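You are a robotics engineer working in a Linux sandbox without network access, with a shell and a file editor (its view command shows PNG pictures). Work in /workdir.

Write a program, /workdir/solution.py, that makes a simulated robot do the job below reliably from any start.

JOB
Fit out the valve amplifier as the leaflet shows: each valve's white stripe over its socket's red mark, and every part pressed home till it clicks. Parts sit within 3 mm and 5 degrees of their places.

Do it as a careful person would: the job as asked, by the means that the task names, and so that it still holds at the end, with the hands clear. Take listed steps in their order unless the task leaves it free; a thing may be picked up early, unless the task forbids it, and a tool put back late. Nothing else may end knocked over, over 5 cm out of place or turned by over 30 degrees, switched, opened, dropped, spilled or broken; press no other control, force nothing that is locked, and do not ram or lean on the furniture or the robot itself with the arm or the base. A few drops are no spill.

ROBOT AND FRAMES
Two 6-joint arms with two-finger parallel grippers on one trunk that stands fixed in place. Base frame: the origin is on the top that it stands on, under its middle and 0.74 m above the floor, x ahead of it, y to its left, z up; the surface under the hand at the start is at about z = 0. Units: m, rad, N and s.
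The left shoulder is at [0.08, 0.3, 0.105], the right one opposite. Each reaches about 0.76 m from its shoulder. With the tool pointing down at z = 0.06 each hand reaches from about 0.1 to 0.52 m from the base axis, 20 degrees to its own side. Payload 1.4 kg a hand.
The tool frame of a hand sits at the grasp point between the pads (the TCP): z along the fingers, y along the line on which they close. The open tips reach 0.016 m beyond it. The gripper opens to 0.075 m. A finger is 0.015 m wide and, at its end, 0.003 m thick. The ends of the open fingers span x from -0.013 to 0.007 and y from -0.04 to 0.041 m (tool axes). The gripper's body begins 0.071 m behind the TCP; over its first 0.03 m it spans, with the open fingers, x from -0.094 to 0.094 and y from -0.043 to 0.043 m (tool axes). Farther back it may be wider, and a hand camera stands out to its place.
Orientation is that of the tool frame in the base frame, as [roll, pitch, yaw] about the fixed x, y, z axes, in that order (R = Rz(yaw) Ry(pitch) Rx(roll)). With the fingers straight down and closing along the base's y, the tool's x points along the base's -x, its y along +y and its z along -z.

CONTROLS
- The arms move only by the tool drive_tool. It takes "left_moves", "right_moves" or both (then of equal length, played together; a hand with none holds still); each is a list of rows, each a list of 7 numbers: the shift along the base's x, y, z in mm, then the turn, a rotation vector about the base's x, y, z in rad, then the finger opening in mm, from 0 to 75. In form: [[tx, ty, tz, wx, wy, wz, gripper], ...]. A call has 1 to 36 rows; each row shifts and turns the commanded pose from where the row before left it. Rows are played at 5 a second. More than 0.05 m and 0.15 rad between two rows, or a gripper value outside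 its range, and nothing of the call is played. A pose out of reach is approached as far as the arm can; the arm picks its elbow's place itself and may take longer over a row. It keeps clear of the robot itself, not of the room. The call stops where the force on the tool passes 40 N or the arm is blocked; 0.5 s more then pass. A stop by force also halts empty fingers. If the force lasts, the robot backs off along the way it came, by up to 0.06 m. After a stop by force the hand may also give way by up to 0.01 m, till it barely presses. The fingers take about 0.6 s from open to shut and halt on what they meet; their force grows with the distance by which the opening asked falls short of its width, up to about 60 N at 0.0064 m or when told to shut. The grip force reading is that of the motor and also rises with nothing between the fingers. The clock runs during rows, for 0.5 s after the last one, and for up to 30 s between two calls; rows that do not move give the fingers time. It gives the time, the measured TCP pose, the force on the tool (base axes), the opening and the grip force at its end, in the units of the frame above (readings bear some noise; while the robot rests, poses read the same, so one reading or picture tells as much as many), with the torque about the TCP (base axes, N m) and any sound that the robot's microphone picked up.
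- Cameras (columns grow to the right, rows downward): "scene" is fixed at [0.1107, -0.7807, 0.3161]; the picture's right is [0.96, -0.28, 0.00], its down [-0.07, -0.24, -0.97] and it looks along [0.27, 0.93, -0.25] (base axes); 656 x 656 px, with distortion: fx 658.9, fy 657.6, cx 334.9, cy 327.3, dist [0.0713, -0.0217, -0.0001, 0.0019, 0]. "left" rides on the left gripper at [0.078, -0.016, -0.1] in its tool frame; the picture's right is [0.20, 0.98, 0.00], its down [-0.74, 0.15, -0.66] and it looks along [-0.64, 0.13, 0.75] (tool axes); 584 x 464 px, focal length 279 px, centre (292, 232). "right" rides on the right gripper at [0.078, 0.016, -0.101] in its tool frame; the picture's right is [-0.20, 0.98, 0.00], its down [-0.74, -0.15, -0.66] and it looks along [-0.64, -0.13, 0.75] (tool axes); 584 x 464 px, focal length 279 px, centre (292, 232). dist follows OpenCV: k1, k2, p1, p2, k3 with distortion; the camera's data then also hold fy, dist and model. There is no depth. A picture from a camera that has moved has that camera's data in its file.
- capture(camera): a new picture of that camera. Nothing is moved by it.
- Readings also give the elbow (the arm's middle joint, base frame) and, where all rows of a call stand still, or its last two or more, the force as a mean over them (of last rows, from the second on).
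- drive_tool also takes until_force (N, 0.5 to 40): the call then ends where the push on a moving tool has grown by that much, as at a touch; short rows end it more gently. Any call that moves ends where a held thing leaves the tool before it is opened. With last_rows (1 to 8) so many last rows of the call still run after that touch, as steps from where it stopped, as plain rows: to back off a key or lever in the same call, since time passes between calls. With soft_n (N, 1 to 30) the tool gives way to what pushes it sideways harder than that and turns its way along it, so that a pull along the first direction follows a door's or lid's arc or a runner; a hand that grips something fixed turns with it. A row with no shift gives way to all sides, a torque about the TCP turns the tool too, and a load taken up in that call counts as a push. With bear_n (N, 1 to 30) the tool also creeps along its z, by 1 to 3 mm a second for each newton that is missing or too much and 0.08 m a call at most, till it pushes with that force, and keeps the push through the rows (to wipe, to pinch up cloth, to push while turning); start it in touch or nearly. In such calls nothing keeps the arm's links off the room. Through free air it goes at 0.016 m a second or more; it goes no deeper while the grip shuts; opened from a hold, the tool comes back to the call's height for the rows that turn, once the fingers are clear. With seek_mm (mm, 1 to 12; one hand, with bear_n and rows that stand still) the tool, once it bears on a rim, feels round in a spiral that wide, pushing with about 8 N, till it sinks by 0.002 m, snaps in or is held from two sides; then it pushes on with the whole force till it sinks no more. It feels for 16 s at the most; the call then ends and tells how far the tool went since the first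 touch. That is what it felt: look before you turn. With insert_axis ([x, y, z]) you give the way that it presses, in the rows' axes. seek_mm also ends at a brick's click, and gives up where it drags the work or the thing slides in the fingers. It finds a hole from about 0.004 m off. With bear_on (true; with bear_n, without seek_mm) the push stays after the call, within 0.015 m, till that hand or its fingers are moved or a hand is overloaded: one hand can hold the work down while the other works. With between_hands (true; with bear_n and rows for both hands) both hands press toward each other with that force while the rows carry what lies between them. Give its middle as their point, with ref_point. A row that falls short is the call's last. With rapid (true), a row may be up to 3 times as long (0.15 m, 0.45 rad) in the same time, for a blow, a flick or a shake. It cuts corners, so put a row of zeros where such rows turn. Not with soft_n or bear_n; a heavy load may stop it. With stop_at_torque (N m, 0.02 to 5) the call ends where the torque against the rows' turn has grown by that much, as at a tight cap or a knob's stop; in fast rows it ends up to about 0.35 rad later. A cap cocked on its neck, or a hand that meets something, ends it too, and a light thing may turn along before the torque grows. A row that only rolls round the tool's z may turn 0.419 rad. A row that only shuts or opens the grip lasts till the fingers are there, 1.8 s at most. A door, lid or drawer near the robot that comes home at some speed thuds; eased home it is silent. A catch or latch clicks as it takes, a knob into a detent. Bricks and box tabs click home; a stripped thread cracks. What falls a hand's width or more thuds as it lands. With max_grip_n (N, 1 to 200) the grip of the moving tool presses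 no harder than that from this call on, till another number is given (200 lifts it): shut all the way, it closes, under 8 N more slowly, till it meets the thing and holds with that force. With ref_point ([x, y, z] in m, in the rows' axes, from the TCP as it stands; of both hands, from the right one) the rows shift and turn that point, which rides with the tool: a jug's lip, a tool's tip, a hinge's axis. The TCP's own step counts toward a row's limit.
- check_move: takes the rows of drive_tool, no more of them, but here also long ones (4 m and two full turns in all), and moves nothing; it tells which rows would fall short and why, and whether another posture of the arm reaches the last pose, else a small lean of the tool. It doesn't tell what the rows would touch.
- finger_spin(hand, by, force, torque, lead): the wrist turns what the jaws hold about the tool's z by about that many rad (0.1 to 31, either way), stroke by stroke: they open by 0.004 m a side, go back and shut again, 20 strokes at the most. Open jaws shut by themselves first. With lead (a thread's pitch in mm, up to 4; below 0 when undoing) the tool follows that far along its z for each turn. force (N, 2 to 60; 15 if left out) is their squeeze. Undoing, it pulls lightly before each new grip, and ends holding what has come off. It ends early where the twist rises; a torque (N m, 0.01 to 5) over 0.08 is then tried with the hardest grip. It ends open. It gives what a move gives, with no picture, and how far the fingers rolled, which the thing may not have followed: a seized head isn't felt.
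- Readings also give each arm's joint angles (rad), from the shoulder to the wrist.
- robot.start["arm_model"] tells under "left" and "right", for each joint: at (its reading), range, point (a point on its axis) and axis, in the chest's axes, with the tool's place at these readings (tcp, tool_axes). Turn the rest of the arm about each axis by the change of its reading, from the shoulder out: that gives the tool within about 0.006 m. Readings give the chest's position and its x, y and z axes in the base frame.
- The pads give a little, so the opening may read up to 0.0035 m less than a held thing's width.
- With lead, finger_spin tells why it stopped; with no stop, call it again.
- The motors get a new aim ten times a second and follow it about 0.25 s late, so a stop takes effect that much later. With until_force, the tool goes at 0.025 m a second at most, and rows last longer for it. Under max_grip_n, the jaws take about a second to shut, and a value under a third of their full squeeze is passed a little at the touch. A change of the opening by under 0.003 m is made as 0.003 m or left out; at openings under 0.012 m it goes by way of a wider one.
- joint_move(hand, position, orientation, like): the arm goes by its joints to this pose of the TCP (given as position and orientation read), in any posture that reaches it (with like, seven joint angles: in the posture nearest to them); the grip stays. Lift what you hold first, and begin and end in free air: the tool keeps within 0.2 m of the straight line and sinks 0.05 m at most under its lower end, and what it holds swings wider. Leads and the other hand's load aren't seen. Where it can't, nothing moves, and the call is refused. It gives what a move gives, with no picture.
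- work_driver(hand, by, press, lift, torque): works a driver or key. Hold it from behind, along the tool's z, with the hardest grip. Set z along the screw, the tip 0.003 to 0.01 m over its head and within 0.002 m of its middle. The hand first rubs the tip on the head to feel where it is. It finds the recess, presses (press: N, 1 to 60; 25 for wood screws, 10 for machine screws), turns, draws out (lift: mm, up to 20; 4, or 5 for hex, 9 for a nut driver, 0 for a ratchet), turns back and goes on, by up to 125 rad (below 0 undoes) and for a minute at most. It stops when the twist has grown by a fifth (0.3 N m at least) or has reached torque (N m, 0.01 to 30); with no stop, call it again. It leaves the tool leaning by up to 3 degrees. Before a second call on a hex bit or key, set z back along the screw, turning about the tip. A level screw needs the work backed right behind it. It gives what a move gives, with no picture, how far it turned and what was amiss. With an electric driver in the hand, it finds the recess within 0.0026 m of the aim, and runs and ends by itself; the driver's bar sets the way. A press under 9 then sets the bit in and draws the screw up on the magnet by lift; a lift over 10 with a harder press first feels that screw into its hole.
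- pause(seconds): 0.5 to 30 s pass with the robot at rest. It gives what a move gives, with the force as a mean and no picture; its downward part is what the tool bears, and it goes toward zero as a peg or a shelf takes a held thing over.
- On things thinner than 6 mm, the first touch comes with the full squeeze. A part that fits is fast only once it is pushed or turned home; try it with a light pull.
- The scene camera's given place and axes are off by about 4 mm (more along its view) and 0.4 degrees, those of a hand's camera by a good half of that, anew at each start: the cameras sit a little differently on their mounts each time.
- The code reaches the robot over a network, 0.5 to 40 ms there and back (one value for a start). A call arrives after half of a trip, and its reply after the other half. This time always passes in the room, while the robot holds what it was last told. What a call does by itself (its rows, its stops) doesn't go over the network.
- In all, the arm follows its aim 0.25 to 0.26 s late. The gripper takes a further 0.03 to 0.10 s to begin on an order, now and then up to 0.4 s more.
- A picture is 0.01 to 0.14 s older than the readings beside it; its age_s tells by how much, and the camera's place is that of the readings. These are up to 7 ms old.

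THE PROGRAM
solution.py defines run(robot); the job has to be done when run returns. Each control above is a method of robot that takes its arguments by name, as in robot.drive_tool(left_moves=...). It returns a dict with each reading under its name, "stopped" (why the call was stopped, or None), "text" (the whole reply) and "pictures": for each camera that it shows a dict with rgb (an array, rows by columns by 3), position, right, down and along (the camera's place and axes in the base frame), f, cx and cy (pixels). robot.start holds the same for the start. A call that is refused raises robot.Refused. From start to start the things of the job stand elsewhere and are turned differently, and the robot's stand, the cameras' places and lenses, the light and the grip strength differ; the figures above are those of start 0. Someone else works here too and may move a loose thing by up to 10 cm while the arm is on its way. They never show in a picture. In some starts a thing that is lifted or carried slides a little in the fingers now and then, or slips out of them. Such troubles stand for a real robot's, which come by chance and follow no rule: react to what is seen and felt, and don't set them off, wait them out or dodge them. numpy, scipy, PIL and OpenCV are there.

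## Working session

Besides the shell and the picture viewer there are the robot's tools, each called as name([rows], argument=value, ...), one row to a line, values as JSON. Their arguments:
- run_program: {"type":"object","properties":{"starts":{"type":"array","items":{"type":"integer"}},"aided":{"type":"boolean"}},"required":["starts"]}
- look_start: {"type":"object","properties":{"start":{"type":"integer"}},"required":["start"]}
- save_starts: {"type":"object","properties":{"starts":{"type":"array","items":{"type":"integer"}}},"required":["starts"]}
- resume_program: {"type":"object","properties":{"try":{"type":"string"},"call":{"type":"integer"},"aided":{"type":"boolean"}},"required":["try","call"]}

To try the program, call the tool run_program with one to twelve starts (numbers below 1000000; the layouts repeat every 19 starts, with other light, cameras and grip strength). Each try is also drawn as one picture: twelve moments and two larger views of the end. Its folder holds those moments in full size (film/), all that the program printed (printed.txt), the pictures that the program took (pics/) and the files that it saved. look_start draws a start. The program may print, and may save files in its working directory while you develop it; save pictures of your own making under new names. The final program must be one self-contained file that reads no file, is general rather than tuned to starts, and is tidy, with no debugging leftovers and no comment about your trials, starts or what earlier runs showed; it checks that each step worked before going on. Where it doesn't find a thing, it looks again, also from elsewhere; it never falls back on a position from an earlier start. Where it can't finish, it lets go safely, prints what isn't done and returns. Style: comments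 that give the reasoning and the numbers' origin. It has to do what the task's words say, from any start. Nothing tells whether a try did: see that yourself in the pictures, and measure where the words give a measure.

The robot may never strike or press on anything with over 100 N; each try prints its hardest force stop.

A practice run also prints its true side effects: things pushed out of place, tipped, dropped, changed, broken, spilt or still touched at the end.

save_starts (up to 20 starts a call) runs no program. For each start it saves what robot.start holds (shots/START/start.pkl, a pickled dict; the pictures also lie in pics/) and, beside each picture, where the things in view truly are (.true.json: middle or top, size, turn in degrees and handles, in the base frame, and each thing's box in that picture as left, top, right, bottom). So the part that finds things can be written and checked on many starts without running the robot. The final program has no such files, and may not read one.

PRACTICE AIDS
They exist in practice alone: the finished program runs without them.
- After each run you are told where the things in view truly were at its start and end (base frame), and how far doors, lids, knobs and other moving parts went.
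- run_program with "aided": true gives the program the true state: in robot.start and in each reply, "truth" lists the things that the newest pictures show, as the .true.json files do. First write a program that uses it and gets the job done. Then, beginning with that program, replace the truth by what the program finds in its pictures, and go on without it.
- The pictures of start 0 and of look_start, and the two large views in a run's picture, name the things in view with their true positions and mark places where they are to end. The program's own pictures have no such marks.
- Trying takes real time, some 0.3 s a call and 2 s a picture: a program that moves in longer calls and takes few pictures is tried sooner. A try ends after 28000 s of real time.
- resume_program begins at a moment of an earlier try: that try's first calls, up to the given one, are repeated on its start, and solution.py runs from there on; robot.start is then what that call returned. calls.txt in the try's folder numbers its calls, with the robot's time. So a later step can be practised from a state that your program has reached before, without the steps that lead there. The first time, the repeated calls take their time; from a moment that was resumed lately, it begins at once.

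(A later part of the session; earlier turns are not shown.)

```bash
cd /workdir && cat src/i_plan.py src/j_grasp.py src/j_views.py
```

```text
# ---------------------------------------------------------------- free ways

def solid_balls(solid):
    """Balls that stand for a carried cylinder: along its axis, and small ones round its two rims."""
    radius, small = solid.half[0], 3 * MM
    ring = (radius - small) * np.array([[math.cos(a), math.sin(a)] for a in np.arange(8) * 45 * DEG])
    rows = [[x, y, z, small] for x, y in ring for z in (small, solid.height - small)]
    rows += [[0, 0, z, radius] for z in np.arange(radius, solid.height - radius, radius / 2)]
    rows = np.array(rows)
    return np.c_[apply(solid.place, rows[:, :3]), rows[:, 3]]


class Room:
    """What an arm has to keep clear of, as things stand now."""

    # Clutter that is not part of the job goes unseen. Away from the places where it works, the
    # hand therefore keeps above the height of the job's own things, and higher still at the back
    # of the table, where the leaflet stands. Only the fingers go lower than the rim of a tray.
    CLUTTER, BACK, RIM = 0.15, 0.5, 0.014
    # The robot's post, like its arms' plinths and shoulders, is as wide as check_move takes it to be.
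    POST = [cylinder(0, 0, 64, 0, 100), Solid(pose([-0.012, 0, 0.08], turn_by([0, -20 * DEG, 0])), 0.044, 0.6)]

    def __init__(self, cell, arm, opening=None, besides=(), work=(), carrying=True, postures=None):
        self.arm, self.opening = arm, arm.opening() if opening is None else opening
        other = cell.other(arm)
        self.body = self.POST + [each.plinth for each in cell.arms]
        self.solids = [solid for thing in cell.things if thing is not arm.load and thing not in besides
                       for solid in thing.solids()]
        self.work = np.reshape(work, (-1, 3))
        centres, radii = other.balls(np.array([other.joints()] if postures is None else postures), other.opening())
        big = radii > 10 * MM
        self.neighbour = centres[:, big].reshape(-1, 3), np.tile(radii[big], len(centres))
        self.load = np.zeros((0, 4))
        if arm.load and carrying:
            self.load = np.vstack([solid_balls(solid.moved(arm.load.own.value)) for solid in arm.load.kind.solids])

    def balls(self, joints):
        """Those of the load and then of the arm, whose last twelve fill the forearm and upper arm."""
        centres, radii = self.arm.balls(joints, self.opening)
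        tool = self.arm.tool(joints)
        load = self.load[:, :3] @ np.swapaxes(tool[:, :3, :3], 1, 2) + tool[:, None, :3, 3]
        return np.concatenate([load, centres], 1), np.r_[self.load[:, 3], radii]

    @staticmethod
    def distances(solids, centres):
        out = np.ones(centres.shape[:-1])
        for solid in solids:
            near = length(centres - solid.middle()) < solid.size() + 0.09
            out[near] = np.minimum(out[near], solid.distance(centres[near]))
        return out

    def own_gap(self, joints):
        """The clearance to the robot's own body, which it judges by its motors' readings."""
        arm, read = self.arm, joints - self.arm.offsets.value
        centres, radii = self.balls(read)
        centres = apply(inverse(arm.foot.value), centres)
        hand, shoulder = centres[:, :-12], arm.chain.pivots(arm.chain.links(read))[:, 1:2]
        gaps = np.min([self.distances(self.body, hand), length(hand - shoulder) - 0.052,
                       length(hand[:, :, None] - centres[:, None, -6:]).min(2) - 0.037], 0) - radii[:-12]
        links = self.distances(self.POST, centres[:, -12:]) - radii[-12:]
        # Where the robot has once refused to go on, the arm keeps 0.15 rad away.
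        refused = 0.1 * (length(read[:, None] - arm.refused) - 0.15)
        return np.concatenate([gaps, links, refused], 1).min(1)

    def gap(self, joints):
        """The least clearance in each posture."""
        if len(joints) > 60:
            return np.concatenate([self.gap(some) for some in np.array_split(joints, 1 + len(joints) // 50)])
        centres, radii = self.balls(joints)
        outer, big = centres[:, :-6], radii > 10 * MM
        # The fingertips have to come close to the table for a knob, so for them it counts as lower.
        gaps = centres[..., 2] + np.where(big, -self.RIM, 14 * MM)
        away = length(outer[..., None, :2] - self.work[:, :2]).min(-1, initial=1.0)
        gaps[:, :-6] -= np.clip(away - 0.15, 0, self.CLUTTER + 1.4 * np.maximum(outer[..., 0] - self.BACK, 0))
        gaps = np.minimum(gaps, self.distances(self.solids, centres)) - radii
        apart = length(centres[:, big, None] - self.neighbour[0]) - radii[big, None] - self.neighbour[1]
        # The robot itself refuses to bring its arms nearer to each other than about 30 mm.
        return np.min([gaps.min(1), self.own_gap(joints), apart.min((1, 2)) - 0.03], 0)

    def route(self, start, goal, margin):
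        """Postures that lead from start to goal, or None.

        Two trees of free ways grow at random from the two ends till they meet; then that way is
        pulled taut. The margin is kept everywhere but near an end that is tighter than that.
        """
        chain, offsets = self.arm.chain, self.arm.offsets.value
        ends, random = np.array([start, goal]), np.random.default_rng(len(self.arm.refused))
        tight, slack = self.gap(ends) - 1 * MM, min(0.08, *chain.slack(ends - offsets) - 0.02)

        def free(path):
            needed = np.minimum((tight + 0.03 * length(path[:, None] - ends)).min(1), margin)
            return (self.gap(path) >= needed) & (chain.slack(path - offsets) > slack)

        def line(a, b):
            return np.linspace(a, b, 2 + int(np.abs(b - a).max() / 0.04))[1:]
        trees = [start[None]], [goal[None]]
        for turn in range(1500):
            mine, other = trees[turn % 2], trees[1 - turn % 2]
            way = mine[random.integers(len(mine))]
            if turn:
                onward = line(way[-1], way[-1] + random.uniform(0.05, 0.4) * random.normal(size=6))
                onward = onward[:np.argmin(np.r_[chain.tool(onward)[:, 2, 3] < 0.36, False])]
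                if len(onward) < 2 or not free(onward[:2]).all():
                    continue
                way = np.vstack([way, onward[:np.argmin(np.r_[free(onward), False])]])
                mine.append(way)
            nearest = min(other, key=lambda way_there: length(way_there[-1] - way[-1]))
            bridge = line(way[-1], nearest[-1])
            if free(bridge[::5]).all() and free(bridge).all():
                path = np.vstack([way, bridge[:-1], nearest[::-1]])[::-1 if turn % 2 else 1]
                break
        else:
            return None
        for _ in range(80 * bool(turn)):
            # Some of the joints go straight between two points of the way, if they can.
            i, k = np.sort(random.choice(len(path), 2, replace=False))
            taut = np.where(random.random(6) < 0.6, np.linspace(path[i], path[k], k + 1 - i), path[i:k + 1])
            if free(taut[::5]).all() and free(taut).all():
                path[i:k + 1] = taut
        return path[1:]


def travel(cell, arm, goal, opening=None, margin=15 * MM):
    """Takes the tool to a pose. Out of a tight spot, and into one, it goes slowly and plumb."""
    opening = arm.order if opening is None else opening
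    room = Room(cell, arm, max(opening, arm.opening()), work=[arm.place()[:3, 3], goal[:3, 3]])
    lifts = np.arange(0, 0.17, 0.02)
    ladders = []
    for end, seed in ((arm.place(), arm.joints()), (goal, None)):
        joints, slack = arm.solve(np.array([raised(end, lift) for lift in lifts]), seed)
        count = np.argmax(np.r_[slack[0] > 0 or seed is not None, slack[1:] > 0.04, False] == 0)
        if not count:
            raise NoWay(f"the {arm.side} arm does not reach")
        gaps = room.gap(joints[:count])
        ladders.append((joints[:count], int(np.argmax(np.minimum(gaps, margin + 8 * MM) - 0.01 * lifts[:count]))))
    (start, up), (end, down) = ladders
    route = room.route(start[up], end[down], margin)
    if route is None:
        raise NoWay(f"the {arm.side} arm has no free way")
    if up:
        arm.go(raised(arm.place(), lifts[up]))
    if opening != arm.order:
        # The fingers may still straddle a part, so they keep their opening till they are in the clear.
        tight = np.argmax(np.r_[room.gap(route)[:-1] > 12 * MM, True])
        if tight:
            arm.follow(route[:tight], room.gap)
        arm.order, route = opening, route[tight:]
    arm.follow(route, room.gap)
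    if down:
        arm.go(goal)


def park(cell, arm):
    if length(arm.place()[:3, 3] - arm.parking[:3, 3]) > 30 * MM:
        travel(cell, arm, arm.parking)


# ---------------------------------------------------------------- how to hold a part

class Step:
    """One part of the leaflet: its seat on the amplifier and how it gets there (millimetres).

    grip is the TCP's height on the part; mouth is how far above its seat the part meets its
    guide, and clear how far above its seat it is free of everything. tilt is the hand's lean, in
    degrees, at which its camera has the part's foot in view.
    """

    def __init__(self, name, kind, seat, grip, mouth, clear, tilt):
        self.name, self.kind, self.seat = name, kind, upright(*np.array(seat) * MM)
        self.grip, self.mouth, self.clear, self.tilt = grip * MM, mouth * MM, clear * MM, tilt * DEG
        self.keyed = isinstance(kind, Valve)
        # Under 12 N a valve sinks 7 mm into its holes and the others 12 mm or more; on a rim, 2 mm.
        self.sunk = (4.5 if self.keyed else 8) * MM
        # How far it may slide down in the fingers and still be held by its straight flanks.
        self.leeway = min(12.0, kind.height / 5) * MM
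        # The fingers need more play round a tall part, whose top is less sure than a knob's.
        self.opening = min(WIDE_OPEN, (2 * kind.widest + min(22, 10 + kind.height / 5)) * MM)
        self.release = (2 * kind.widest + 9) * MM
        # How far the hand has to rise for its fingertips to be well above the part.
        self.exit = (kind.height + 24 - grip) * MM
        # How much higher up it may be held where there is no other way, as right beside a rim.
        self.spare = 5 * MM
        self.done, self.grasp, self.failed = False, None, []

    def over_seat(self, cell, thing):
        return length((cell.amplifier.place() @ self.seat - thing.place())[:2, 3]) < 20 * MM


def leaflet():
    """The steps in their order. A valve is held by the widest part of its glass, the others about
    as low as their neighbours leave room for, so that one that slides stays between the pads."""
    amp = AMPLIFIER
    y, top, deck = amp.SOCKET_Y, amp.SOCKET_TOP, amp.DECK
    return [Step("first large valve", LARGE_VALVE, (-68, y, top), 55, 14, 14, 30),
            Step("second large valve", LARGE_VALVE, (68, y, top), 55, 14, 14, 30),
            Step("small valve", SMALL_VALVE, (0, y, top), 47, 14, 14, 30),
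            Step("shield can", CAN, (0, y, deck), 63, 16, 80, 30),
            Step("first guard", GUARD, (-68, y, deck), 87, 16, 109, 35),
            Step("second guard", GUARD, (68, y, deck), 87, 16, 109, 35),
            Step("balance knob", BRASS_KNOB, (-amp.SHAFT_X, amp.SHAFT_Y, deck + 3), 20, 12, 12, 15),
            Step("volume knob", SILVER_KNOB, (amp.SHAFT_X, amp.SHAFT_Y, deck + 3), 20, 12, 12, 15)]


# The grasps that are weighed: every tilt with every heading, the latter counted from a yaw.
TILTS, HEADINGS = np.meshgrid(np.arange(-20, 81, 5) * DEG, np.arange(0, 360, 10) * DEG, indexing="ij")
# The hardest push that is planned for: push fits need up to 30 N, and the robot stops at 40 N.
FIRM = 33.0


def hold_costs(cell, arm, tools, rise, step, besides, push=0.0):
    """How awkward it is to hold a part with the tool at each of these poses, to open the fingers
    and to rise from there. Infinite where a joint would come to its end or the hand would touch.
    """
    costs, opening = np.zeros(len(tools)), step.release if push else step.opening
    room = Room(cell, arm, opening, besides, tools[0, :3, 3], carrying=False, postures=cell.other(arm).parked)
    for lift, room.opening in ((0, opening), (0, 2 * step.kind.widest * MM), (rise, opening), (rise / 2, opening)):
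        left = np.flatnonzero(np.isfinite(costs))
        joints, slack = arm.solve(raised(tools[left], lift))
        if push and not lift:
            # The robot holds the aims of a push to its limits, though the arm never gets there.
            aims = joints + arm.lead(joints, push)
            spare = np.minimum(arm.chain.slack(aims - arm.offsets.value), 10 * room.own_gap(aims))
            slack = np.minimum(slack, 0.05 + spare)
        gap = np.zeros(len(left))
        gap[slack > 0.06] = room.gap(joints[slack > 0.06])
        cost = np.clip(1 - slack / 0.3, 0, 1) ** 2 + 3 * np.clip(1 - gap / (18 * MM), 0, 1) ** 2
        costs[left] = np.where(gap > 2 * MM, np.maximum(costs[left], cost), np.inf)
    return costs


def grasp_costs(cell, arm, foot, grip, *more):
    """The same for each grasp of a thing that stands at foot."""
    tools = poses(foot[:3, 3] + grip * UP, tool_turn(HEADINGS.ravel() + yaw_of(foot), TILTS.ravel()))
    return hold_costs(cell, arm, tools, *more).reshape(TILTS.shape)


def hover_height(cell, foot, step):
    """How far a hand has to rise from holding a part at foot to be above all loose parts."""
    top = max(thing.place()[2, 3] + thing.kind.height * MM for thing in cell.loose())
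    return top + 32 * MM - foot[2, 3] - step.grip


def pick_costs(cell, arm, thing, step, foot):
    costs = grasp_costs(cell, arm, foot, step.grip, hover_height(cell, foot, step), step, [thing])
    # After a failure, another tilt gives another view and stiffness, and another heading may take
    # the fingers past something unseen, such as the rim of a tray.
    for grasp in step.failed:
        costs = costs + np.exp(-((TILTS - grasp.tilt) / (10 * DEG)) ** 2) * (grasp.arm is arm)
        costs = costs + 2 * np.cos(HEADINGS - grasp.heading) ** 4 * (not step.keyed)
    return costs


def seat_costs(cell, arm, thing, step):
    seat = cell.amplifier.place() @ step.seat
    costs = grasp_costs(cell, arm, seat, step.grip, max(step.clear + 25 * MM, step.exit), step, [thing], FIRM)
    # The camera is on the side that the hand comes from, and should have a valve's stripe in view.
    return costs + ((TILTS - step.tilt) / (45 * DEG)) ** 2 + 0.3 * step.keyed * (np.sin(HEADINGS) < 0.5)


class Grasp:
    """The best way for an arm to take a part from one place to another, given their costs.

    The headings count from the yaw of the part and of the other place. A valve keeps its heading.
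    """

    def __init__(self, arm, picks, puts, keyed):
        costs = picks + (puts if keyed else puts.min(1, keepdims=True))
        row, column = np.unravel_index(np.argmin(costs), costs.shape)
        self.arm, self.cost, self.tilt, self.heading = arm, costs[row, column], TILTS[row, 0], HEADINGS[0, column]
        self.put_heading = self.heading if keyed else HEADINGS[0, np.argmin(puts[row])]


def twists(arm, picks, seats, step):
    """The ways to turn a valve on its stand before it is taken: cost in all, angle, grasp."""
    for stroke in range(-17, 19):
        sweep = np.max([np.roll(picks, -k * np.sign(stroke), 1) for k in range(abs(stroke) + 1)], 0)
        grasp = Grasp(arm, sweep, ((TILTS - step.tilt) / (45 * DEG)) ** 2, True)
        yield grasp.cost / 2 + (np.roll(picks, -stroke, 1) + seats).min(), stroke * HEADINGS[0, 1], grasp


# ---------------------------------------------------------------- where to look from

def bearing(arm, point):
    return math.atan2(point[1] - arm.base[1], point[0] - arm.base[0])


def view_poses(arm, target, distances):
    """Tool poses from which the target shows in the part of the picture that the hand leaves free."""
    heading, tilt, distance, aside = (grid.ravel() for grid in np.meshgrid(
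        bearing(arm, target) + np.arange(-90, 91, 15) * DEG, np.arange(-10, 45, 13) * DEG, distances, [-0.55, 0, 0.55]))
    sight = unit(np.c_[aside, np.full(len(aside), -0.35), np.ones(len(aside))])
    turns = tool_turn(heading, tilt)
    return poses(target - (turns @ apply(arm.lens.value, distance[:, None] * sight)[..., None])[..., 0], turns)


def in_view(arm, tool, outline, place):
    """The rows of a thing's outline that the arm's camera would show with the tool at that pose."""
    seen = inverse(tool @ arm.lens.value) @ place
    table = outline(inverse(seen)[:3, 3])
    return table[arm.blank.shows(arm.blank.pixels(apply(seen, table[:, :3])))]


def side_views(cell, arm, thing, place, postures):
    """Poses from which an arm can watch the other, in these postures, bring a thing to place.

    The best come first: near views of much of the thing's foot and of the amplifier, across the
    line of sight of the camera on the working hand.
    """
    worker, amplifier, target = cell.other(arm), cell.amplifier, place[:3, 3]
    tools = view_poses(arm, target, [0.27, 0.32, 0.38])
    joints, slack = arm.solve(tools)
    free = np.flatnonzero(slack > 0.1)
    free = free[Room(cell, arm, 0.0, work=[target], postures=postures).gap(joints[free]) > 16 * MM]
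    hand = Balls(*worker.balls(postures[-1], worker.opening()))
    outlines = cell.outline(thing.kind, place, hand, thing), cell.outline(AMPLIFIER, amplifier.place(), hand, amplifier)
    first_eye = apply(inverse(place), (worker.tool(postures[-1]) @ worker.lens.value)[:3, 3])

    def worth(tool):
        eye = apply(inverse(place), (tool @ arm.lens.value)[:3, 3])
        rows = in_view(arm, tool, outlines[0], place)
        foot = rows[:, 9] @ np.exp(-rows[:, 2] / (40 * MM)) + 0.1
        ground = in_view(arm, tool, outlines[1], amplifier.place())[:, 9].sum() + 0.1
        across = 1.3 - (unit(eye[:2]) @ unit(first_eye[:2])) ** 2
        stripe = isinstance(thing.kind, Valve) and unit(eye[:2])[1] < -0.5
        return across * (1 + stripe) / (1 / foot + 3 / ground) / length(eye)
    return sorted(tools[np.random.default_rng(0).permutation(free)[:70]], key=worth, reverse=True)
```

```bash
cd /workdir && cat src/m_seat.py src/h_cell.py src/g_arm.py; sed -n 1,40p src/a_geometry.py
```

```text
# ---------------------------------------------------------------- seating a part

class Seating:
    """Brings the part in an arm's hand home, watched by both hands' cameras."""

    def __init__(self, cell, arm, step, heading):
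        self.cell, self.arm, self.step, self.heading = cell, arm, step, heading
        self.thing, self.eyes, self.clicks = arm.load, [arm], cell.clicks

    def place(self, height, aside=(0, 0, 0)):
        """The part's pose at a height above its seat; aside is in x, y and yaw."""
        yaw = 0.0 if self.step.keyed else self.heading - heading_of(inverse(self.thing.own.value))
        return self.cell.amplifier.place() @ self.step.seat @ upright(*aside[:2], height, yaw + aside[2])

    def goal(self, height, aside=(0, 0, 0)):
        return self.place(height, aside) @ inverse(self.thing.own.value)

    def offset(self):
        """The part's pose, from its seat."""
        return inverse(self.cell.amplifier.place() @ self.step.seat) @ self.thing.place()

    def unknowns(self):
        return self.thing.unknowns() + self.cell.amplifier.unknowns()

    def depth(self):
        return self.step.mouth - self.offset()[2, 3]

    def clicked(self):
        return self.cell.clicks > self.clicks

    def look(self, play):
        cell, thing = self.cell, self.thing
        cell.belief.loosen(thing.own, play ** 2 * in_hand_spread(thing, (1, 0.2, 1), (1, 2, 1)))
        found = expected = 0.0
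        for arm in self.eyes:
            picture = Shot(cell, arm)
            for other in [cell.amplifier] + cell.fitted():
                fit = cell.measure(picture, other)
                found, expected = found + fit.found, expected + fit.expected
            if arm is self.arm:
                measure_load(cell, picture)
            else:
                cell.measure(picture, thing)
        if expected > 80 and found < 0.33 * expected:
            raise Trouble("the amplifier is not where it was")

    def call_helper(self):
        helper, step = self.cell.other(self.arm), self.step
        heights = step.clear + 30 * MM, 0.0, step.mouth + 4 * MM
        postures = self.arm.solve(np.array([self.goal(height) for height in heights]), self.arm.joints())[0]
        views = side_views(self.cell, helper, self.thing, self.place(heights[-1]), postures)
        while views and helper not in self.eyes:
            try:
                travel(self.cell, helper, views[0], opening=0.0)
                self.eyes.append(helper)
            except NoWay:
                views = [view for view in views if length(view[:3, 3] - views[0][:3, 3]) > 0.12]

    def note_rim(self):
        """A part that rests on the rim tells its height, which one camera alone judges worst."""
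        resting = self.offset()
        resting[2, 3] = self.step.mouth - 0.5 * MM
        touch = Fit(resting, np.diag([0, 0, 1, 0, 0, 0]) / MM ** 2, np.zeros(6))
        self.cell.belief.loosen(self.thing.own, in_hand_spread(self.thing, (0.7, 0.1, 0.7), (0.3, 0.3, 0.3)))
        self.cell.belief.learn(self.offset, self.unknowns(), touch, np.zeros((6, 6)))

    def enter(self):
        """Sets the part down on its mouth, again and again, till it sinks in.

        Dragging it about would only bend the soft wrist. Each landing is a little off by chance,
        and what the landings have in common is trimmed away. Later ones spiral outward.
        """
        arm, step, trim = self.arm, self.step, np.zeros(3)
        for attempt in range(24):
            if attempt % 3 == 0:
                arm.go(self.goal(step.mouth + 5 * MM, trim), pace=6 * MM)
                self.look(0.4)
                check_hold(arm, step)
            wide = math.sqrt(max(attempt - 4, 0))
            spot = wide * np.array([0.55 * MM * math.cos(2.4 * attempt), 0.55 * MM * math.sin(2.4 * attempt),
                                    step.keyed * DEG * math.sin(1.9 * attempt)])
            aims = arm.aims_for([self.goal(step.mouth + z * MM, spot + trim) for z in (5, 5, 3.5, 2, 0.5, -1)])
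            arm.play(np.vstack([np.linspace(arm.aim, aims[0], 4)[1:-1], aims, aims[-1] + arm.lead(arm.read, 1.0)]))
            landing, start = self.offset(), arm.chain.tool(arm.read)
            arm.push(start, 7.0, 4)
            if self.depth() > 1.0 * MM:
                # Pins whose tips have caught in their holes may still bind till they are turned a little.
                for turn in (0, 3, -3)[:1 + 2 * step.keyed]:
                    turned = pose(start[:3, 3], about_z(turn * DEG) @ start[:3, :3])
                    arm.push(turned, 12.0, 3)
                    if self.depth() > step.sunk or self.clicked():
                        return turned
                arm.push(start, 7.0, 2)
            self.note_rim()
            trim[:2] -= 0.5 * (landing[:2, 3] - spot[:2])
        raise Trouble(f"the {step.name} does not find its way in")

    def press(self, start):
        """Pushes harder step by step till the part clicks, then eases off.

        A push that bends the arm far is made in full, though its call then ends as "blocked".
        """
        for force in np.arange(16.0, FIRM, 4):
            if self.clicked() or "force" in str(self.arm.push(start, force, 3)):
                break
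        self.arm.ease_off(start)

    def regrip(self):
        """Lets a part that is jammed in its guide right itself, and takes it anew."""
        arm, thing = self.arm, self.thing
        self.look(1.0)
        place = self.place(self.offset()[2, 3])
        hold = pose(place[:3, 3] + self.step.grip * UP, arm.place()[:3, :3])
        let_go(arm, self.step)
        arm.settle(hold, np.zeros(3), 1.0 * MM)
        arm.fingers(0)
        if not arm.grips(thing.kind):
            arm.fingers(self.step.release)
            raise Trouble(f"the fingers missed the {self.step.name}")
        thing.bearer, thing.own.value, arm.load = arm, inverse(arm.place()) @ place, thing
        self.cell.belief.reset(thing.own, thing.own.value, in_hand_spread(thing, (1.5, 0.6, 1.5), (2, 2, 1.5)))

    def run(self):
        cell, arm, thing, step = self.cell, self.arm, self.thing, self.step
        travel(cell, arm, self.goal(step.clear + 25 * MM))
        self.call_helper()
        self.look(1.0)
        check_hold(arm, step)
        arm.settle(self.goal(step.clear + 8 * MM), thing.own.value[:3, 3], 1.2 * MM)
        for _ in range(3):
            self.press(self.enter())
            if not self.clicked():
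                self.regrip()
                self.press(arm.chain.tool(arm.read))
            if self.clicked():
                break
        else:
            raise Trouble(f"the {step.name} does not click")
        yaw = yaw_of(self.offset())
        let_go(arm, step)
        thing.bearer = cell.amplifier
        cell.belief.reset(thing.own, step.seat @ upright(0, 0, 0, yaw), spread_of(0.3, np.array([0.4, 0.4, 2])))
        step.done = True
        arm.rise(step.exit)


# ---------------------------------------------------------------- the work cell

def fit_noise(place):
    """The error that all edges of one fit have in common, from what the outlines leave out.

    An outline that is a little too wide or too narrow shifts the thing along the line of sight.
    """
    sight = np.r_[inverse(place)[:3, 3], 0, 0, 0]
    return spread_of(np.array([0.2, 0.2, 0.3]), 0.15) + 0.006 ** 2 * np.outer(sight, sight)


class Shot(Picture):
    """A picture from a hand. Its camera's pose gets better as the arm's errors become known."""

    def __init__(self, cell, arm):
        super().__init__(cell.capture(arm))
        self.arm, self.angles, self.backlash = arm, arm.read, arm.backlash.value
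        self.neighbour = cell.other(arm).shape()
        mask_own_hand(self, arm.lens.value, arm.opening())
        if arm.load and isinstance(arm.load.kind, Drum):
            # A knob stands out in front of the fingers, whose mask would cover most of it.
            kind = arm.load.kind
            rims = [[(kind.widest + 2) * math.cos(a), (kind.widest + 2) * math.sin(a), z]
                    for a in np.arange(0, 360, 15) * DEG for z in (-2, kind.height + 2)]
            pixels = self.pixels(apply(inverse(arm.lens.value) @ arm.load.own.value, MM * np.array(rims)))
            cv2.fillConvexPoly(self.open, cv2.convexHull(np.rint(pixels).astype(np.int32)), 1)

    def fresh(self):
        return length(self.arm.read - self.angles) < 0.002

    def camera(self):
        arm = self.arm
        if self.fresh():
            return arm.place() @ arm.lens.value
        return arm.foot.value @ arm.chain.tool(self.angles + self.backlash + arm.offsets.value) @ arm.lens.value


class Cell:
    def __init__(self, robot):
        self.robot, self.state, self.clicks, self.popped = robot, robot.start, 0, False
        self.belief, self.things, self.amplifier = Belief(), [], None
        # The knobs that may have fallen over, and the point above which each was last known to be.
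        self.fallen = {}
        self.arms = [Arm(self, "left"), Arm(self, "right")]

    def hear(self, reply):
        heard = str(reply.get("heard"))
        self.clicks += "snap" in heard or "click" in heard
        self.popped |= "pop" in heard
        return reply

    def drive(self, **order):
        try:
            self.state = self.hear(self.robot.drive_tool(**order))
        except self.robot.Refused as refusal:
            raise Trouble(f"the robot has refused a move ({refusal})") from refusal
        for arm in self.arms:
            arm.take_readings()
        return self.state

    def capture(self, arm):
        return self.hear(self.robot.capture(camera=arm.side))["pictures"][arm.side]

    def other(self, arm):
        return self.arms[1 - self.arms.index(arm)]

    def add(self, kind, place, spread):
        self.things.append(Thing(self.belief, kind, place, spread))
        return self.things[-1]

    def loose(self):
        """The parts that stand on the table or a tray."""
        return [thing for thing in self.things if not thing.bearer and thing.kind in PARTS]

    def fitted(self):
        return [thing for thing in self.things if thing.bearer is self.amplifier]

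    def find_fingers(self, arm):
        """Measures the camera's place on the hand from the open fingers in its picture."""
        def table(eye):
            out = Outline(eye)
            OpenFingers().draw(out)
            return out.table()

        def seen():
            return inverse(arm.lens.value)
        fit = search_outline(Picture(self.capture(arm)), table, seen(), self.belief.spread_in(seen, [arm.lens]))
        if fit.holds(SURE):
            self.belief.learn(seen, [arm.lens], fit, spread_of(0.4, 0.5))
        return fit.holds(SURE)

    def outline(self, kind, place, neighbour, thing=None):
        """Gives the table of the edges of a kind, or a thing, at a place, as far as the other
        things and the neighbouring arm leave them in view."""
        back = inverse(place)
        screens = kind.cores + [neighbour.moved(back)]
        for other in self.things:
            if other is not thing:
                relative = other.own.value if thing and other.bearer is thing else back @ other.place()
                screens += [screen.moved(relative) for screen in other.kind.screens]

        def table(eye):
            out = Outline(eye)
            kind.draw(out)
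            return out.table(screens)
        return table

    def measure(self, picture, thing, jump=None, least=PLAIN, start=None):
        """Fits a thing near where it is expected, and learns from it if enough of it shows.

        jump is the covariance of a sudden move, such as a slide in the fingers. It is allowed for
        only where the picture speaks for one. start is a pose in the camera's frame to fit from,
        if there is a better one than that expected.
        """
        arm = picture.arm
        unknowns = list(dict.fromkeys(arm.unknowns() + [arm.lens] + thing.unknowns()))

        def seen():
            return inverse(picture.camera()) @ thing.place()
        outline = self.outline(thing.kind, thing.place(), picture.neighbour, thing)
        noise = fit_noise(seen())
        if not picture.fresh():
            noise = noise + spread_of(1.0, 0.3, inverse(seen())[:3, 3])
        spread = self.belief.spread_in(seen, unknowns) + noise
        reach = 2 * spread + spread_of(1.0, 0.5)
        fit = search_outline(picture, outline, *((seen(), reach) if start is None else (start, spread_of(3, 1))))
        if jump is not None:
            # A part in the fingers may have slid down by more than one search reaches.
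            drops = np.arange(-7, min(36, thing.kind.height), 7) if thing is arm.load else [0]
            fits = [search_outline(picture, outline, seen() @ pose(-drop * MM * UP), reach + jump) for drop in drops]
            far = max(fits, key=lambda fit: fit.share)
            if far.share > max(fit.share + 0.07, 0.45):
                fit = far
            step = step_between(seen(), fit.place)
            if fit.holds(least) and plausibility(fit, seen(), spread + jump) > plausibility(fit, seen(), spread) + 6:
                self.belief.loosen(thing.own, jump + np.outer(step, step))
        fit.good = fit.holds(least)
        if fit.good:
            self.belief.learn(seen, unknowns, fit, noise)
        return fit


# ---------------------------------------------------------------- an arm

class Trouble(Exception):
    """A step did not work out; the text says what was seen or felt."""


class NoWay(Trouble):
    """No way to a pose was found, and nothing has moved."""


# How far the arm's foot, the joints' readings and the camera's mount are off at the outset, and
# what is left over when these are known. That rest changes with the posture.
FOOT_SHIFT, FOOT_TURN = np.array([7.0, 7.0, 2.5]), np.array([0.5, 0.8, 0.4])
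OFFSET_SPREAD = np.diag((np.array([0.6, 0.6, 1.0, 2.0, 1.7, 3.2]) * DEG) ** 2)
LENS_SPREAD = spread_of(2.2, 0.3)
WOBBLE_SPREAD = spread_of(0.8, 0.22)
# Half the backlash of each joint. Those that gravity loads always rest on one side of theirs.
BACKLASH = np.array([0.16, 0.02, 0.04, 0.02, 0.05, 0.12]) * DEG
WIDE_OPEN = 75 * MM
# Enough for a firm push on a part; a valve's glass bears it.
GRIP_FORCE = 45.0
# N m a radian that a joint pushes with when it trails its aim, from pushes against a fixed thing.
STIFFNESS = np.array([80.0, 80.0, 80.0, 10.5, 10.5, 10.5])


class Arm:
    """Joint angles are true ones, as far as they are known, except read and aim: the motors' own."""

    def __init__(self, cell, side):
        self.cell, self.side, self.sign = cell, side, 1 if side == "left" else -1
        self.chain = Chain(cell.state, side)
        self.base = self.chain.points[0] * [1, 1, 0]
        self.plinth = Solid(pose(self.base), [0.041, 0.108], 0.062)
        self.refused = np.zeros((0, 6))
        self.take_readings()
        self.blank = Picture(cell.state["pictures"][side])
        mount = inverse(self.chain.tool(self.read)) @ self.blank.read
        mask_own_hand(self.blank, mount, 0.0)
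        self.foot = cell.belief.add(np.eye(4), spread_of(FOOT_SHIFT, FOOT_TURN, self.base))
        self.offsets = cell.belief.add(np.zeros(6), OFFSET_SPREAD)
        self.backlash = cell.belief.add(np.zeros(6), np.diag(BACKLASH ** 2))
        self.wobble = cell.belief.add(np.eye(4), WOBBLE_SPREAD)
        self.lens = cell.belief.add(mount, LENS_SPREAD)
        self.palm = palm_balls(mount[:3, 3])
        self.aim, self.lag = self.read, np.zeros(6)
        self.order, self.load, self.calibrations = WIDE_OPEN, None, 0
        # High up on its own side, out of the other's way.
        self.parking = pose(self.base + [0.2, 0.1 * self.sign, 0.27], tool_turn(25 * DEG * self.sign, 30 * DEG))
        self.parked = self.solve(self.parking)[0]

    def reading(self, name):
        return np.array(self.cell.state[f"{self.side}_{name}"])

    def take_readings(self):
        """The tool's pose is given more finely than the joints, so these are worked out from it."""
        tool = pose(self.reading("position"), Rotation.from_euler("xyz", self.reading("orientation")).as_matrix())
        self.read = self.chain.solve(tool, self.reading("joint angles")[self.chain.real])[0][0]

    def opening(self):
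        return float(self.reading("gripper_width"))

    def joints(self):
        return self.read + self.offsets.value + self.backlash.value

    def tool(self, joints):
        return self.foot.value @ self.chain.tool(joints) @ self.wobble.value

    def place(self):
        return self.tool(self.joints())

    def camera(self):
        return self.place() @ self.lens.value

    def unknowns(self):
        return [self.foot, self.offsets, self.backlash, self.wobble]

    def solve(self, goals, seeds=None):
        """Joint angles for true tool poses, and the angle left to a joint's end (-1: not met)."""
        joints, met = self.chain.solve(inverse(self.foot.value) @ goals @ inverse(self.wobble.value), seeds)
        return joints, np.where(met, self.chain.slack(joints - self.offsets.value), -1.0)

    def balls(self, joints, opening):
        """Centres and radii of balls that fill the arm: fingers first, then palm, then links."""
        links = self.foot.value @ self.chain.links(joints)
        tool = links[..., 5, :, :] @ self.chain.rest_tool
        hand = np.vstack([finger_balls(opening), self.palm])
        centres = [hand[:, :3] @ np.swapaxes(tool[..., :3, :3], -1, -2) + tool[..., None, :3, 3]]
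        at = self.chain.pivots(links)
        axis = links[..., 4, :3, :3] @ self.chain.axes[4]
        # The wrist's two motors, the forearm, and the outer part of the upper arm.
        wrist = [at[..., 4, :] + 0.035 * axis, at[..., 4, :], (at[..., 3, :] + at[..., 4, :]) / 2]
        bones = [at[..., a, :] + share * (at[..., b, :] - at[..., a, :])
                 for a, b in ((3, 2), (2, 1)) for share in np.linspace(0, 0.85, 6)]
        centres.append(np.stack(wrist + bones, -2))
        return np.concatenate(centres, -2), np.r_[hand[:, 3], np.full(len(wrist), 0.036), np.full(len(bones), 0.045)]

    def shape(self):
        return Balls(*self.balls(self.joints(), self.opening()))

    def rows(self, aims):
        """The steps of the tool from each of these postures to the next."""
        tools = self.chain.tool(aims)
        turns = [turn_vector(b[:3, :3] @ a[:3, :3].T) for a, b in zip(tools, tools[1:])]
        return np.c_[np.diff(tools[:, :3, 3], axis=0), np.reshape(turns, (-1, 3))]

    def play(self, aims, rest=1, pace=40 * MM, **options):
        """Aims the motors at these postures, one to a row, with more between them where the tool
        would step farther than pace. Returns why the arm stopped, if it did."""
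        before, aims = self.read, np.array([self.aim, *aims])
        counts = [1 + int(max(length(row[:3]), 0.3 * length(row[3:])) / pace) for row in self.rows(aims)]
        aims = np.vstack([aims[0]] + [np.linspace(a, b, count + 1)[1:] for a, b, count in zip(aims, aims[1:], counts)])
        rows = [[*map(float, np.r_[row[:3] / MM, row[3:]]), self.order / MM]
                for row in [*self.rows(aims), *np.zeros((rest, 6))]]
        for first in range(0, len(rows), 36):
            state = self.cell.drive(**{f"{self.side}_moves": rows[first:first + 36]}, **options)
            stop, short = state["stopped"], re.search(r"\(row (\d+): ([^;]*); short by ([\d.]+) m", state["text"])
            self.aim = self.read if stop else aims[-1]
            if short and not stop:
                # The motors keep the aim that they got to, partway through that row.
                row, stop = first + int(short[1]), short[2]
                way = row - min(1.0, float(short[3]) / MM / max(length(rows[row - 1][:3]), 1.0))
                self.aim = np.array([np.interp(way, np.arange(len(aims)), angles) for angles in aims.T])
                self.refused = np.vstack([self.refused, self.aim])
            if stop:
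                break
        self.forget(self.read - before)
        if self.load and ("left the tool" in str(stop) or self.opening() < 8 * MM):
            lost = self.unload()
            if lost.kind in KNOBS:
                self.cell.fallen[lost.kind] = lost.place()[:3, 3]
            self.fingers(min(WIDE_OPEN, (2 * lost.kind.widest + 12) * MM))
            raise Trouble(f"the {lost.kind.name} has left the hand")
        return stop

    def unload(self):
        """The part in the hand is from now on taken to stand upright where the hand had it."""
        thing, place = self.load, self.load.place()
        self.load, thing.bearer = None, None
        spread = spread_of(1.5, np.array([0.2, 0.2, 2]))
        self.cell.belief.reset(thing.own, upright(*place[:3, 3], yaw_of(place)), spread)
        return thing

    def move(self, aims):
        """Plays a move through free air."""
        stop = self.play(aims)
        if stop:
            raise Trouble(f"the {self.side} arm stopped: {stop}")
        # Friction leaves the joints a little off by chance; a load keeps them off. Averaging tells which.
        self.lag = self.lag + 0.3 * (self.aim - self.read - self.lag)

    def grips(self, kind):
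        """The pads give up to 3.5 mm, and a valve's glass is 2 mm slimmer than its widest part.
        Anything wider means that something else is between them as well."""
        return -6 * MM < self.opening() - 2 * kind.widest * MM < 1.5 * MM

    def forget(self, move):
        """What the pictures told of the passing errors holds the less, the more the joints move."""
        keep = 0.97 * math.exp(-length(move))
        self.cell.belief.fade(self.wobble, keep, WOBBLE_SPREAD)
        self.wobble.value = nudge(keep * step_between(np.eye(4), self.wobble.value))
        self.cell.belief.fade(self.backlash, 0.8 * np.exp(-np.abs(move) / BACKLASH), np.diag(BACKLASH ** 2) / 2)
        self.backlash.value = np.clip(self.backlash.value - move, -BACKLASH, BACKLASH)

    def aims_for(self, goals):
        joints, slack = self.solve(np.asarray(goals), self.joints())
        if slack.min() < 0:
            raise Trouble(f"the {self.side} arm does not reach")
        return joints - self.offsets.value + self.lag

    def follow(self, corners, gap):
        """Goes by the joints through these postures, slowly at the two ends and where the gap is small."""
        corners = np.array([self.aim + self.offsets.value - self.lag, *corners])
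        path = np.vstack([np.linspace(a, b, 2 + int(np.abs(b - a).max() / 0.02)) for a, b in zip(corners, corners[1:])])
        tools = self.chain.tool(path)
        turns = length(turn_vector(tools[1:, :3, :3] @ tools[:-1, :3, :3].transpose(0, 2, 1)))
        steps = np.maximum(length(np.diff(tools[:, :3, 3], axis=0)), 0.3 * turns) + 1e-9
        rows = np.r_[0, np.cumsum(steps / np.clip(1.5 * gap(path[1:]), 10 * MM, 35 * MM))]
        speeds = np.r_[0.4, 0.8, np.ones(int(rows[-1])), 0.8, 0.4]
        marks = rows[-1] * np.cumsum(speeds) / speeds.sum()
        aims = np.array([np.interp(marks, rows, angles) for angles in path.T]).T - self.offsets.value + self.lag
        self.move(np.clip(aims, *(self.chain.range + [0.01, -0.01]).T))

    def go(self, goal, pace=12 * MM):
        """Goes straight to a true pose of the tool."""
        here = self.place()
        step = step_between(here, goal)
        count = max(1, math.ceil(max(length(step[:3]), 0.3 * length(step[3:])) / pace))
        self.move(self.aims_for([here @ nudge(step * (i + 1) / count) for i in range(count)]))

    def rise(self, height):
        """Goes straight up by this much, or as far as the joints allow."""
        goals = np.array([raised(self.place(), lift) for lift in np.linspace(0, height, 12)])
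        self.go(goals[np.argmin(np.r_[self.solve(goals[1:], self.joints())[1] > 0.01, False])])

    def settle(self, goal, point, within):
        """Goes to a pose till a point of the tool's frame is within that distance of it sideways.

        Each move ends about 0.7 mm off by chance, so a few tries do more than fine corrections.
        Returns whether the hand is free: one that is held up stays over 3 mm off, and soon bears
        more than the 7 N that friction accounts for.
        """
        lag = self.lag
        for _ in range(5):
            self.go(goal)
            miss = apply(self.place(), point) - apply(goal, point)
            if length(miss) > 3 * MM and self.reading("wrist_force")[2] > 7:
                self.lag = lag
                return False
            if length(miss[:2]) < within and abs(miss[2]) < 2 * within:
                return True
        return length(miss) < 4 * MM

    def lead(self, joints, force):
        """How far the aims have to lead for the TCP to push straight down with this force.

        The wrist is far softer than the shoulder. A push that is simply aimed lower tips the hand
        and shoves it outward.
        """
        return -force * self.chain.slopes(self.chain.links(joints))[..., 2] / STIFFNESS

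    def push(self, start, force, rows):
        """Pushes straight down with this force, below the motors' tool pose start."""
        sunk = self.chain.tool(self.read)[2, 3] - start[2, 3]
        joints = self.chain.solve(raised(start, sunk), self.read)[0][0]
        return self.play(np.linspace(self.aim, joints + self.lag + self.lead(joints, force), rows + 1)[1:], 2, 20 * MM)

    def ease_off(self, start):
        """Takes the strain out of the arm, so that it does not spring when the fingers open."""
        self.push(start, 0.0, 7)
        self.play(np.linspace(self.aim, self.read, 3)[1:])

    def fingers(self, opening):
        self.order = opening
        self.play([], rest=2, max_grip_n=GRIP_FORCE)
"""Fits out the valve amplifier in the leaflet's order: valves, shield can, guards, knobs.

The arms' readings are too far off to set a pin into its hole, so everything is measured with the
hand cameras, and each picture also calibrates the arm that took it. After a survey of the table,
each part is taken by the arm that suits it best (a valve is first turned on its stand, and another
part handed over by way of the table, where need be). It is brought over its seat while the other
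hand's camera watches from the side, set in by feel, and pressed till its click is heard. Whenever
a check fails, the hands are emptied, the table is surveyed anew and the open steps are taken up
again.
"""

import math
import re
from contextlib import suppress

import cv2
import numpy as np
from scipy.spatial.transform import Rotation

MM = 0.001
DEG = math.pi / 180
UP = np.array([0.0, 0.0, 1.0])


# ---------------------------------------------------------------- geometry
# A pose is a 4 x 4 matrix that takes a thing's own coordinates to its parent's.

def pose(position=(0, 0, 0), turn=None):
    out = np.eye(4)
    out[:3, 3] = position
    if turn is not None:
        out[:3, :3] = turn
    return out


def inverse(a):
    return pose(-a[:3, :3].T @ a[:3, 3], a[:3, :3].T)


def apply(a, points):
```

```bash
cd /workdir && cat exp/drop.py; grep -n "TROUBLE\|=====\|== lie\|== take\|DROP\|drop" runs/046_start244/log.txt | cut -c1-200; echo; grep -n "TROUBLE\|=====\|== lie\|== take\|DROP\|drop" runs/046_start240/log.txt | cut -c1-200
```

```text
# development only: knobs alone, and each is dropped on purpose; the other parts come from the truth
_leaflet=leaflet
KNOBS_ONLY=True; DROPS={'volume knob':2,'balance knob':1}; LEANS=[10,30,45,60,90,110,130,145]; DECK=False
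def leaflet():
    s=_leaflet(); return s[6:] if KNOBS_ONLY else s
class Ground:
    def place(s): return np.eye(4)
    def unknowns(s): return []
def _known(r,cell):
    if not KNOBS_ONLY: return
    for kind in (LARGE_VALVE,SMALL_VALVE,GUARD,CAN):
        for t in cell.robot.start['truth']:
            if t['name']==NAMES[kind.name]:
                th=cell.add(kind,true_place(t,kind),spread_of(1,0.2)); th.bearer=Ground()
                if isinstance(kind,Valve): cell.add(STAND,raised(th.place(),-0.015),spread_of(1,.2))
hook(G,'wake',_known)
def drop(cell,arm,step,grasp):
    rng=DEV.setdefault('rng',np.random.default_rng(int(abs(cell.amplifier.place()[0,3])*1e6)))
    thing=arm.load; seat=(cell.amplifier.place()@step.seat)[:2,3]
    for _ in range(400):
        lean=rng.choice(LEANS)*DEG
        xy=thing.home[:2,3]+rng.uniform(0.2,1)*(seat-thing.home[:2,3])+rng.normal(size=2)*0.03
        under=min(s.distance(np.array([[*xy,0.055]]))[0] for t in cell.things if t is not thing and t.kind is not TRAY and (t is not cell.amplifier or not DECK) for s in t.solids())
        if under<0.03 or xy[0]>0.45 or xy[0]<0.17: continue
        tool=pose([*xy,rng.uniform(0.10,0.15)],tool_turn(bearing(arm,xy)+rng.uniform(-1.5,1.5),grasp.tilt+lean))
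        j,s=arm.solve(tool[None])
        if s[0]>0.15 and Room(cell,arm,work=[tool[:3,3]]).gap(j)[0]>12*MM:
            try: travel(cell,arm,tool)
            except NoWay: continue
            say('== DROP',thing.kind.name,'%.0f'%(lean/DEG),xy*1e3)
            arm.unload(); arm.fingers(0.06); arm.rise(0.03)
            cell.fallen[thing.kind]=thing.place()[:3,3]
            return xy
def _took(r,cell,thing,step,grasp,**k):
    if 'knob' not in step.name or any(f.name in('stand_up','relay') for f in traceback.extract_stack()): return
    if DEV.get(step.name,0)>=DROPS[step.name]: return
    DEV[step.name]=DEV.get(step.name,0)+1
    if drop(cell,grasp.arm,step,grasp) is None: return
    DEV['troubles']=DEV.get('troubles',0)-1; step.failed=[]; step.grasp=None
    raise Trouble('it was dropped on purpose')
hook(G,'take',_took)
49:===== balance knob t=70
50:== take left cost 1.3 tilt 35 heading 30 put 300
64:== DROP brass knob 10 [244.7 176.4]
67:== TROUBLE ('it was dropped on purpose',) ['run', 'fit_part', '_took']
97:== lie [252.6 163.5  -0.4] y-0.0 l0.5 T 0
131:===== balance knob t=207
132:== take left cost 2.3 tilt 40 heading 310 put 320
169:===== volume knob t=261
170:== take right cost 2.6 tilt 25 heading 100 put 40
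183:== TROUBLE ('the volume knob has slid in the fingers',) ['run', 'fit_part', 'take', 'check_hold']
234:===== volume knob t=343
240:== take right cost 3.0 tilt 40 heading 70 put 10
244:== TROUBLE ('the silver knob is not where it was',) ['run', 'fit_part', 'choose', 'relay', 'take', 'check']
275:===== volume knob t=418
281:== take right cost 4.0 tilt 5 heading 110 put 0
307:== take right cost 1.2 tilt 0 heading 170 put 340
320:== DROP silver knob 60 [ 238.8 -120.9]
323:== TROUBLE ('it was dropped on purpose',) ['run', 'fit_part', '_took']
355:== lie [ 211.5 -113.1   14. ] y94.0 l84.7 T 86
374:===== volume knob t=606
379:== take right cost 5.5 tilt 40 heading 0 put 340
400:== TROUBLE ('the volume knob had fallen over and has been turned back',) ['run', 'fit_part']
431:== lie [114.3 -83.   -1.2] y0.0 l1.2 T 0
448:===== volume knob t=769
449:== take right cost 1.2 tilt 5 heading 70 put 80
462:== DROP silver knob 30 [184.1 -29.7]
465:== TROUBLE ('it was dropped on purpose',) ['run', 'fit_part', '_took']
495:== lie [169.8  24.3  13.6] y140.9 l89.3 T 90
511:===== volume knob t=898
518:== take right cost 17.7 tilt 0 heading 10 put 340
545:== TROUBLE ('the volume knob had fallen over and has been turned back',) ['run', 'fit_part']
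571:== lie [ 97.2 -63.8   6.4] y-20.8 l100.1 T 90
587:===== volume knob t=1078
593:== take right cost 12.4 tilt 40 heading 180 put 100
616:== TROUBLE ('the volume knob had fallen over and has been turned back',) ['run', 'fit_part']
648:== lie [168.7 -99.3  19.8] y-122.8 l179.3 T 180
667:===== volume knob t=1246
672:== take left cost 24.6 tilt 40 heading 270 put 270
695:== TROUBLE ('the volume knob had fallen over and has been turned back',) ['run', 'fit_part']
726:== lie [143.   44.9  14.8] y96.4 l87.0 T 86
740:===== volume knob t=1404
744:== take left cost 12.8 tilt 40 heading 170 put 310
768:== TROUBLE ('the volume knob had fallen over and has been turned back',) ['run', 'fit_part']
797:== lie [115.4 149.2  -0.7] y0.0 l1.9 T 0
811:===== volume knob t=1541
812:== take left cost 2.9 tilt 0 heading 250 put 240

50:===== balance knob t=101
51:== take left cost 1.3 tilt 35 heading 330 put 90
63:== DROP brass knob 30 [259.3 312.2]
66:== TROUBLE ('it was dropped on purpose',) ['run', 'fit_part', '_took']
96:== lie [266.3 303.4  19.7] y-51.8 l177.5 T 180
134:===== balance knob t=249
139:== TROUBLE ('no hand gets at the fallen balance knob',) ['run', 'fit_part', 'stand_up']
168:== lie [265.  304.3  19.4] y-56.3 l177.1 T 180
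211:===== balance knob t=412
216:== TROUBLE ('no hand gets at the fallen balance knob',) ['run', 'fit_part', 'stand_up']
244:== lie [264.4 305.1  20. ] y-38.5 l177.1 T 180
286:===== balance knob t=557
290:== TROUBLE ('no hand gets at the fallen balance knob',) ['run', 'fit_part', 'stand_up']
319:== lie [264.  305.2  19.6] y-70.6 l177.2 T 180
350:===== balance knob t=688
354:== TROUBLE ('no hand gets at the fallen balance knob',) ['run', 'fit_part', 'stand_up']
383:== lie [263.6 305.4  19.5] y-43.5 l177.4 T 180
414:===== balance knob t=814
419:== TROUBLE ('no hand gets at the fallen balance knob',) ['run', 'fit_part', 'stand_up']
```

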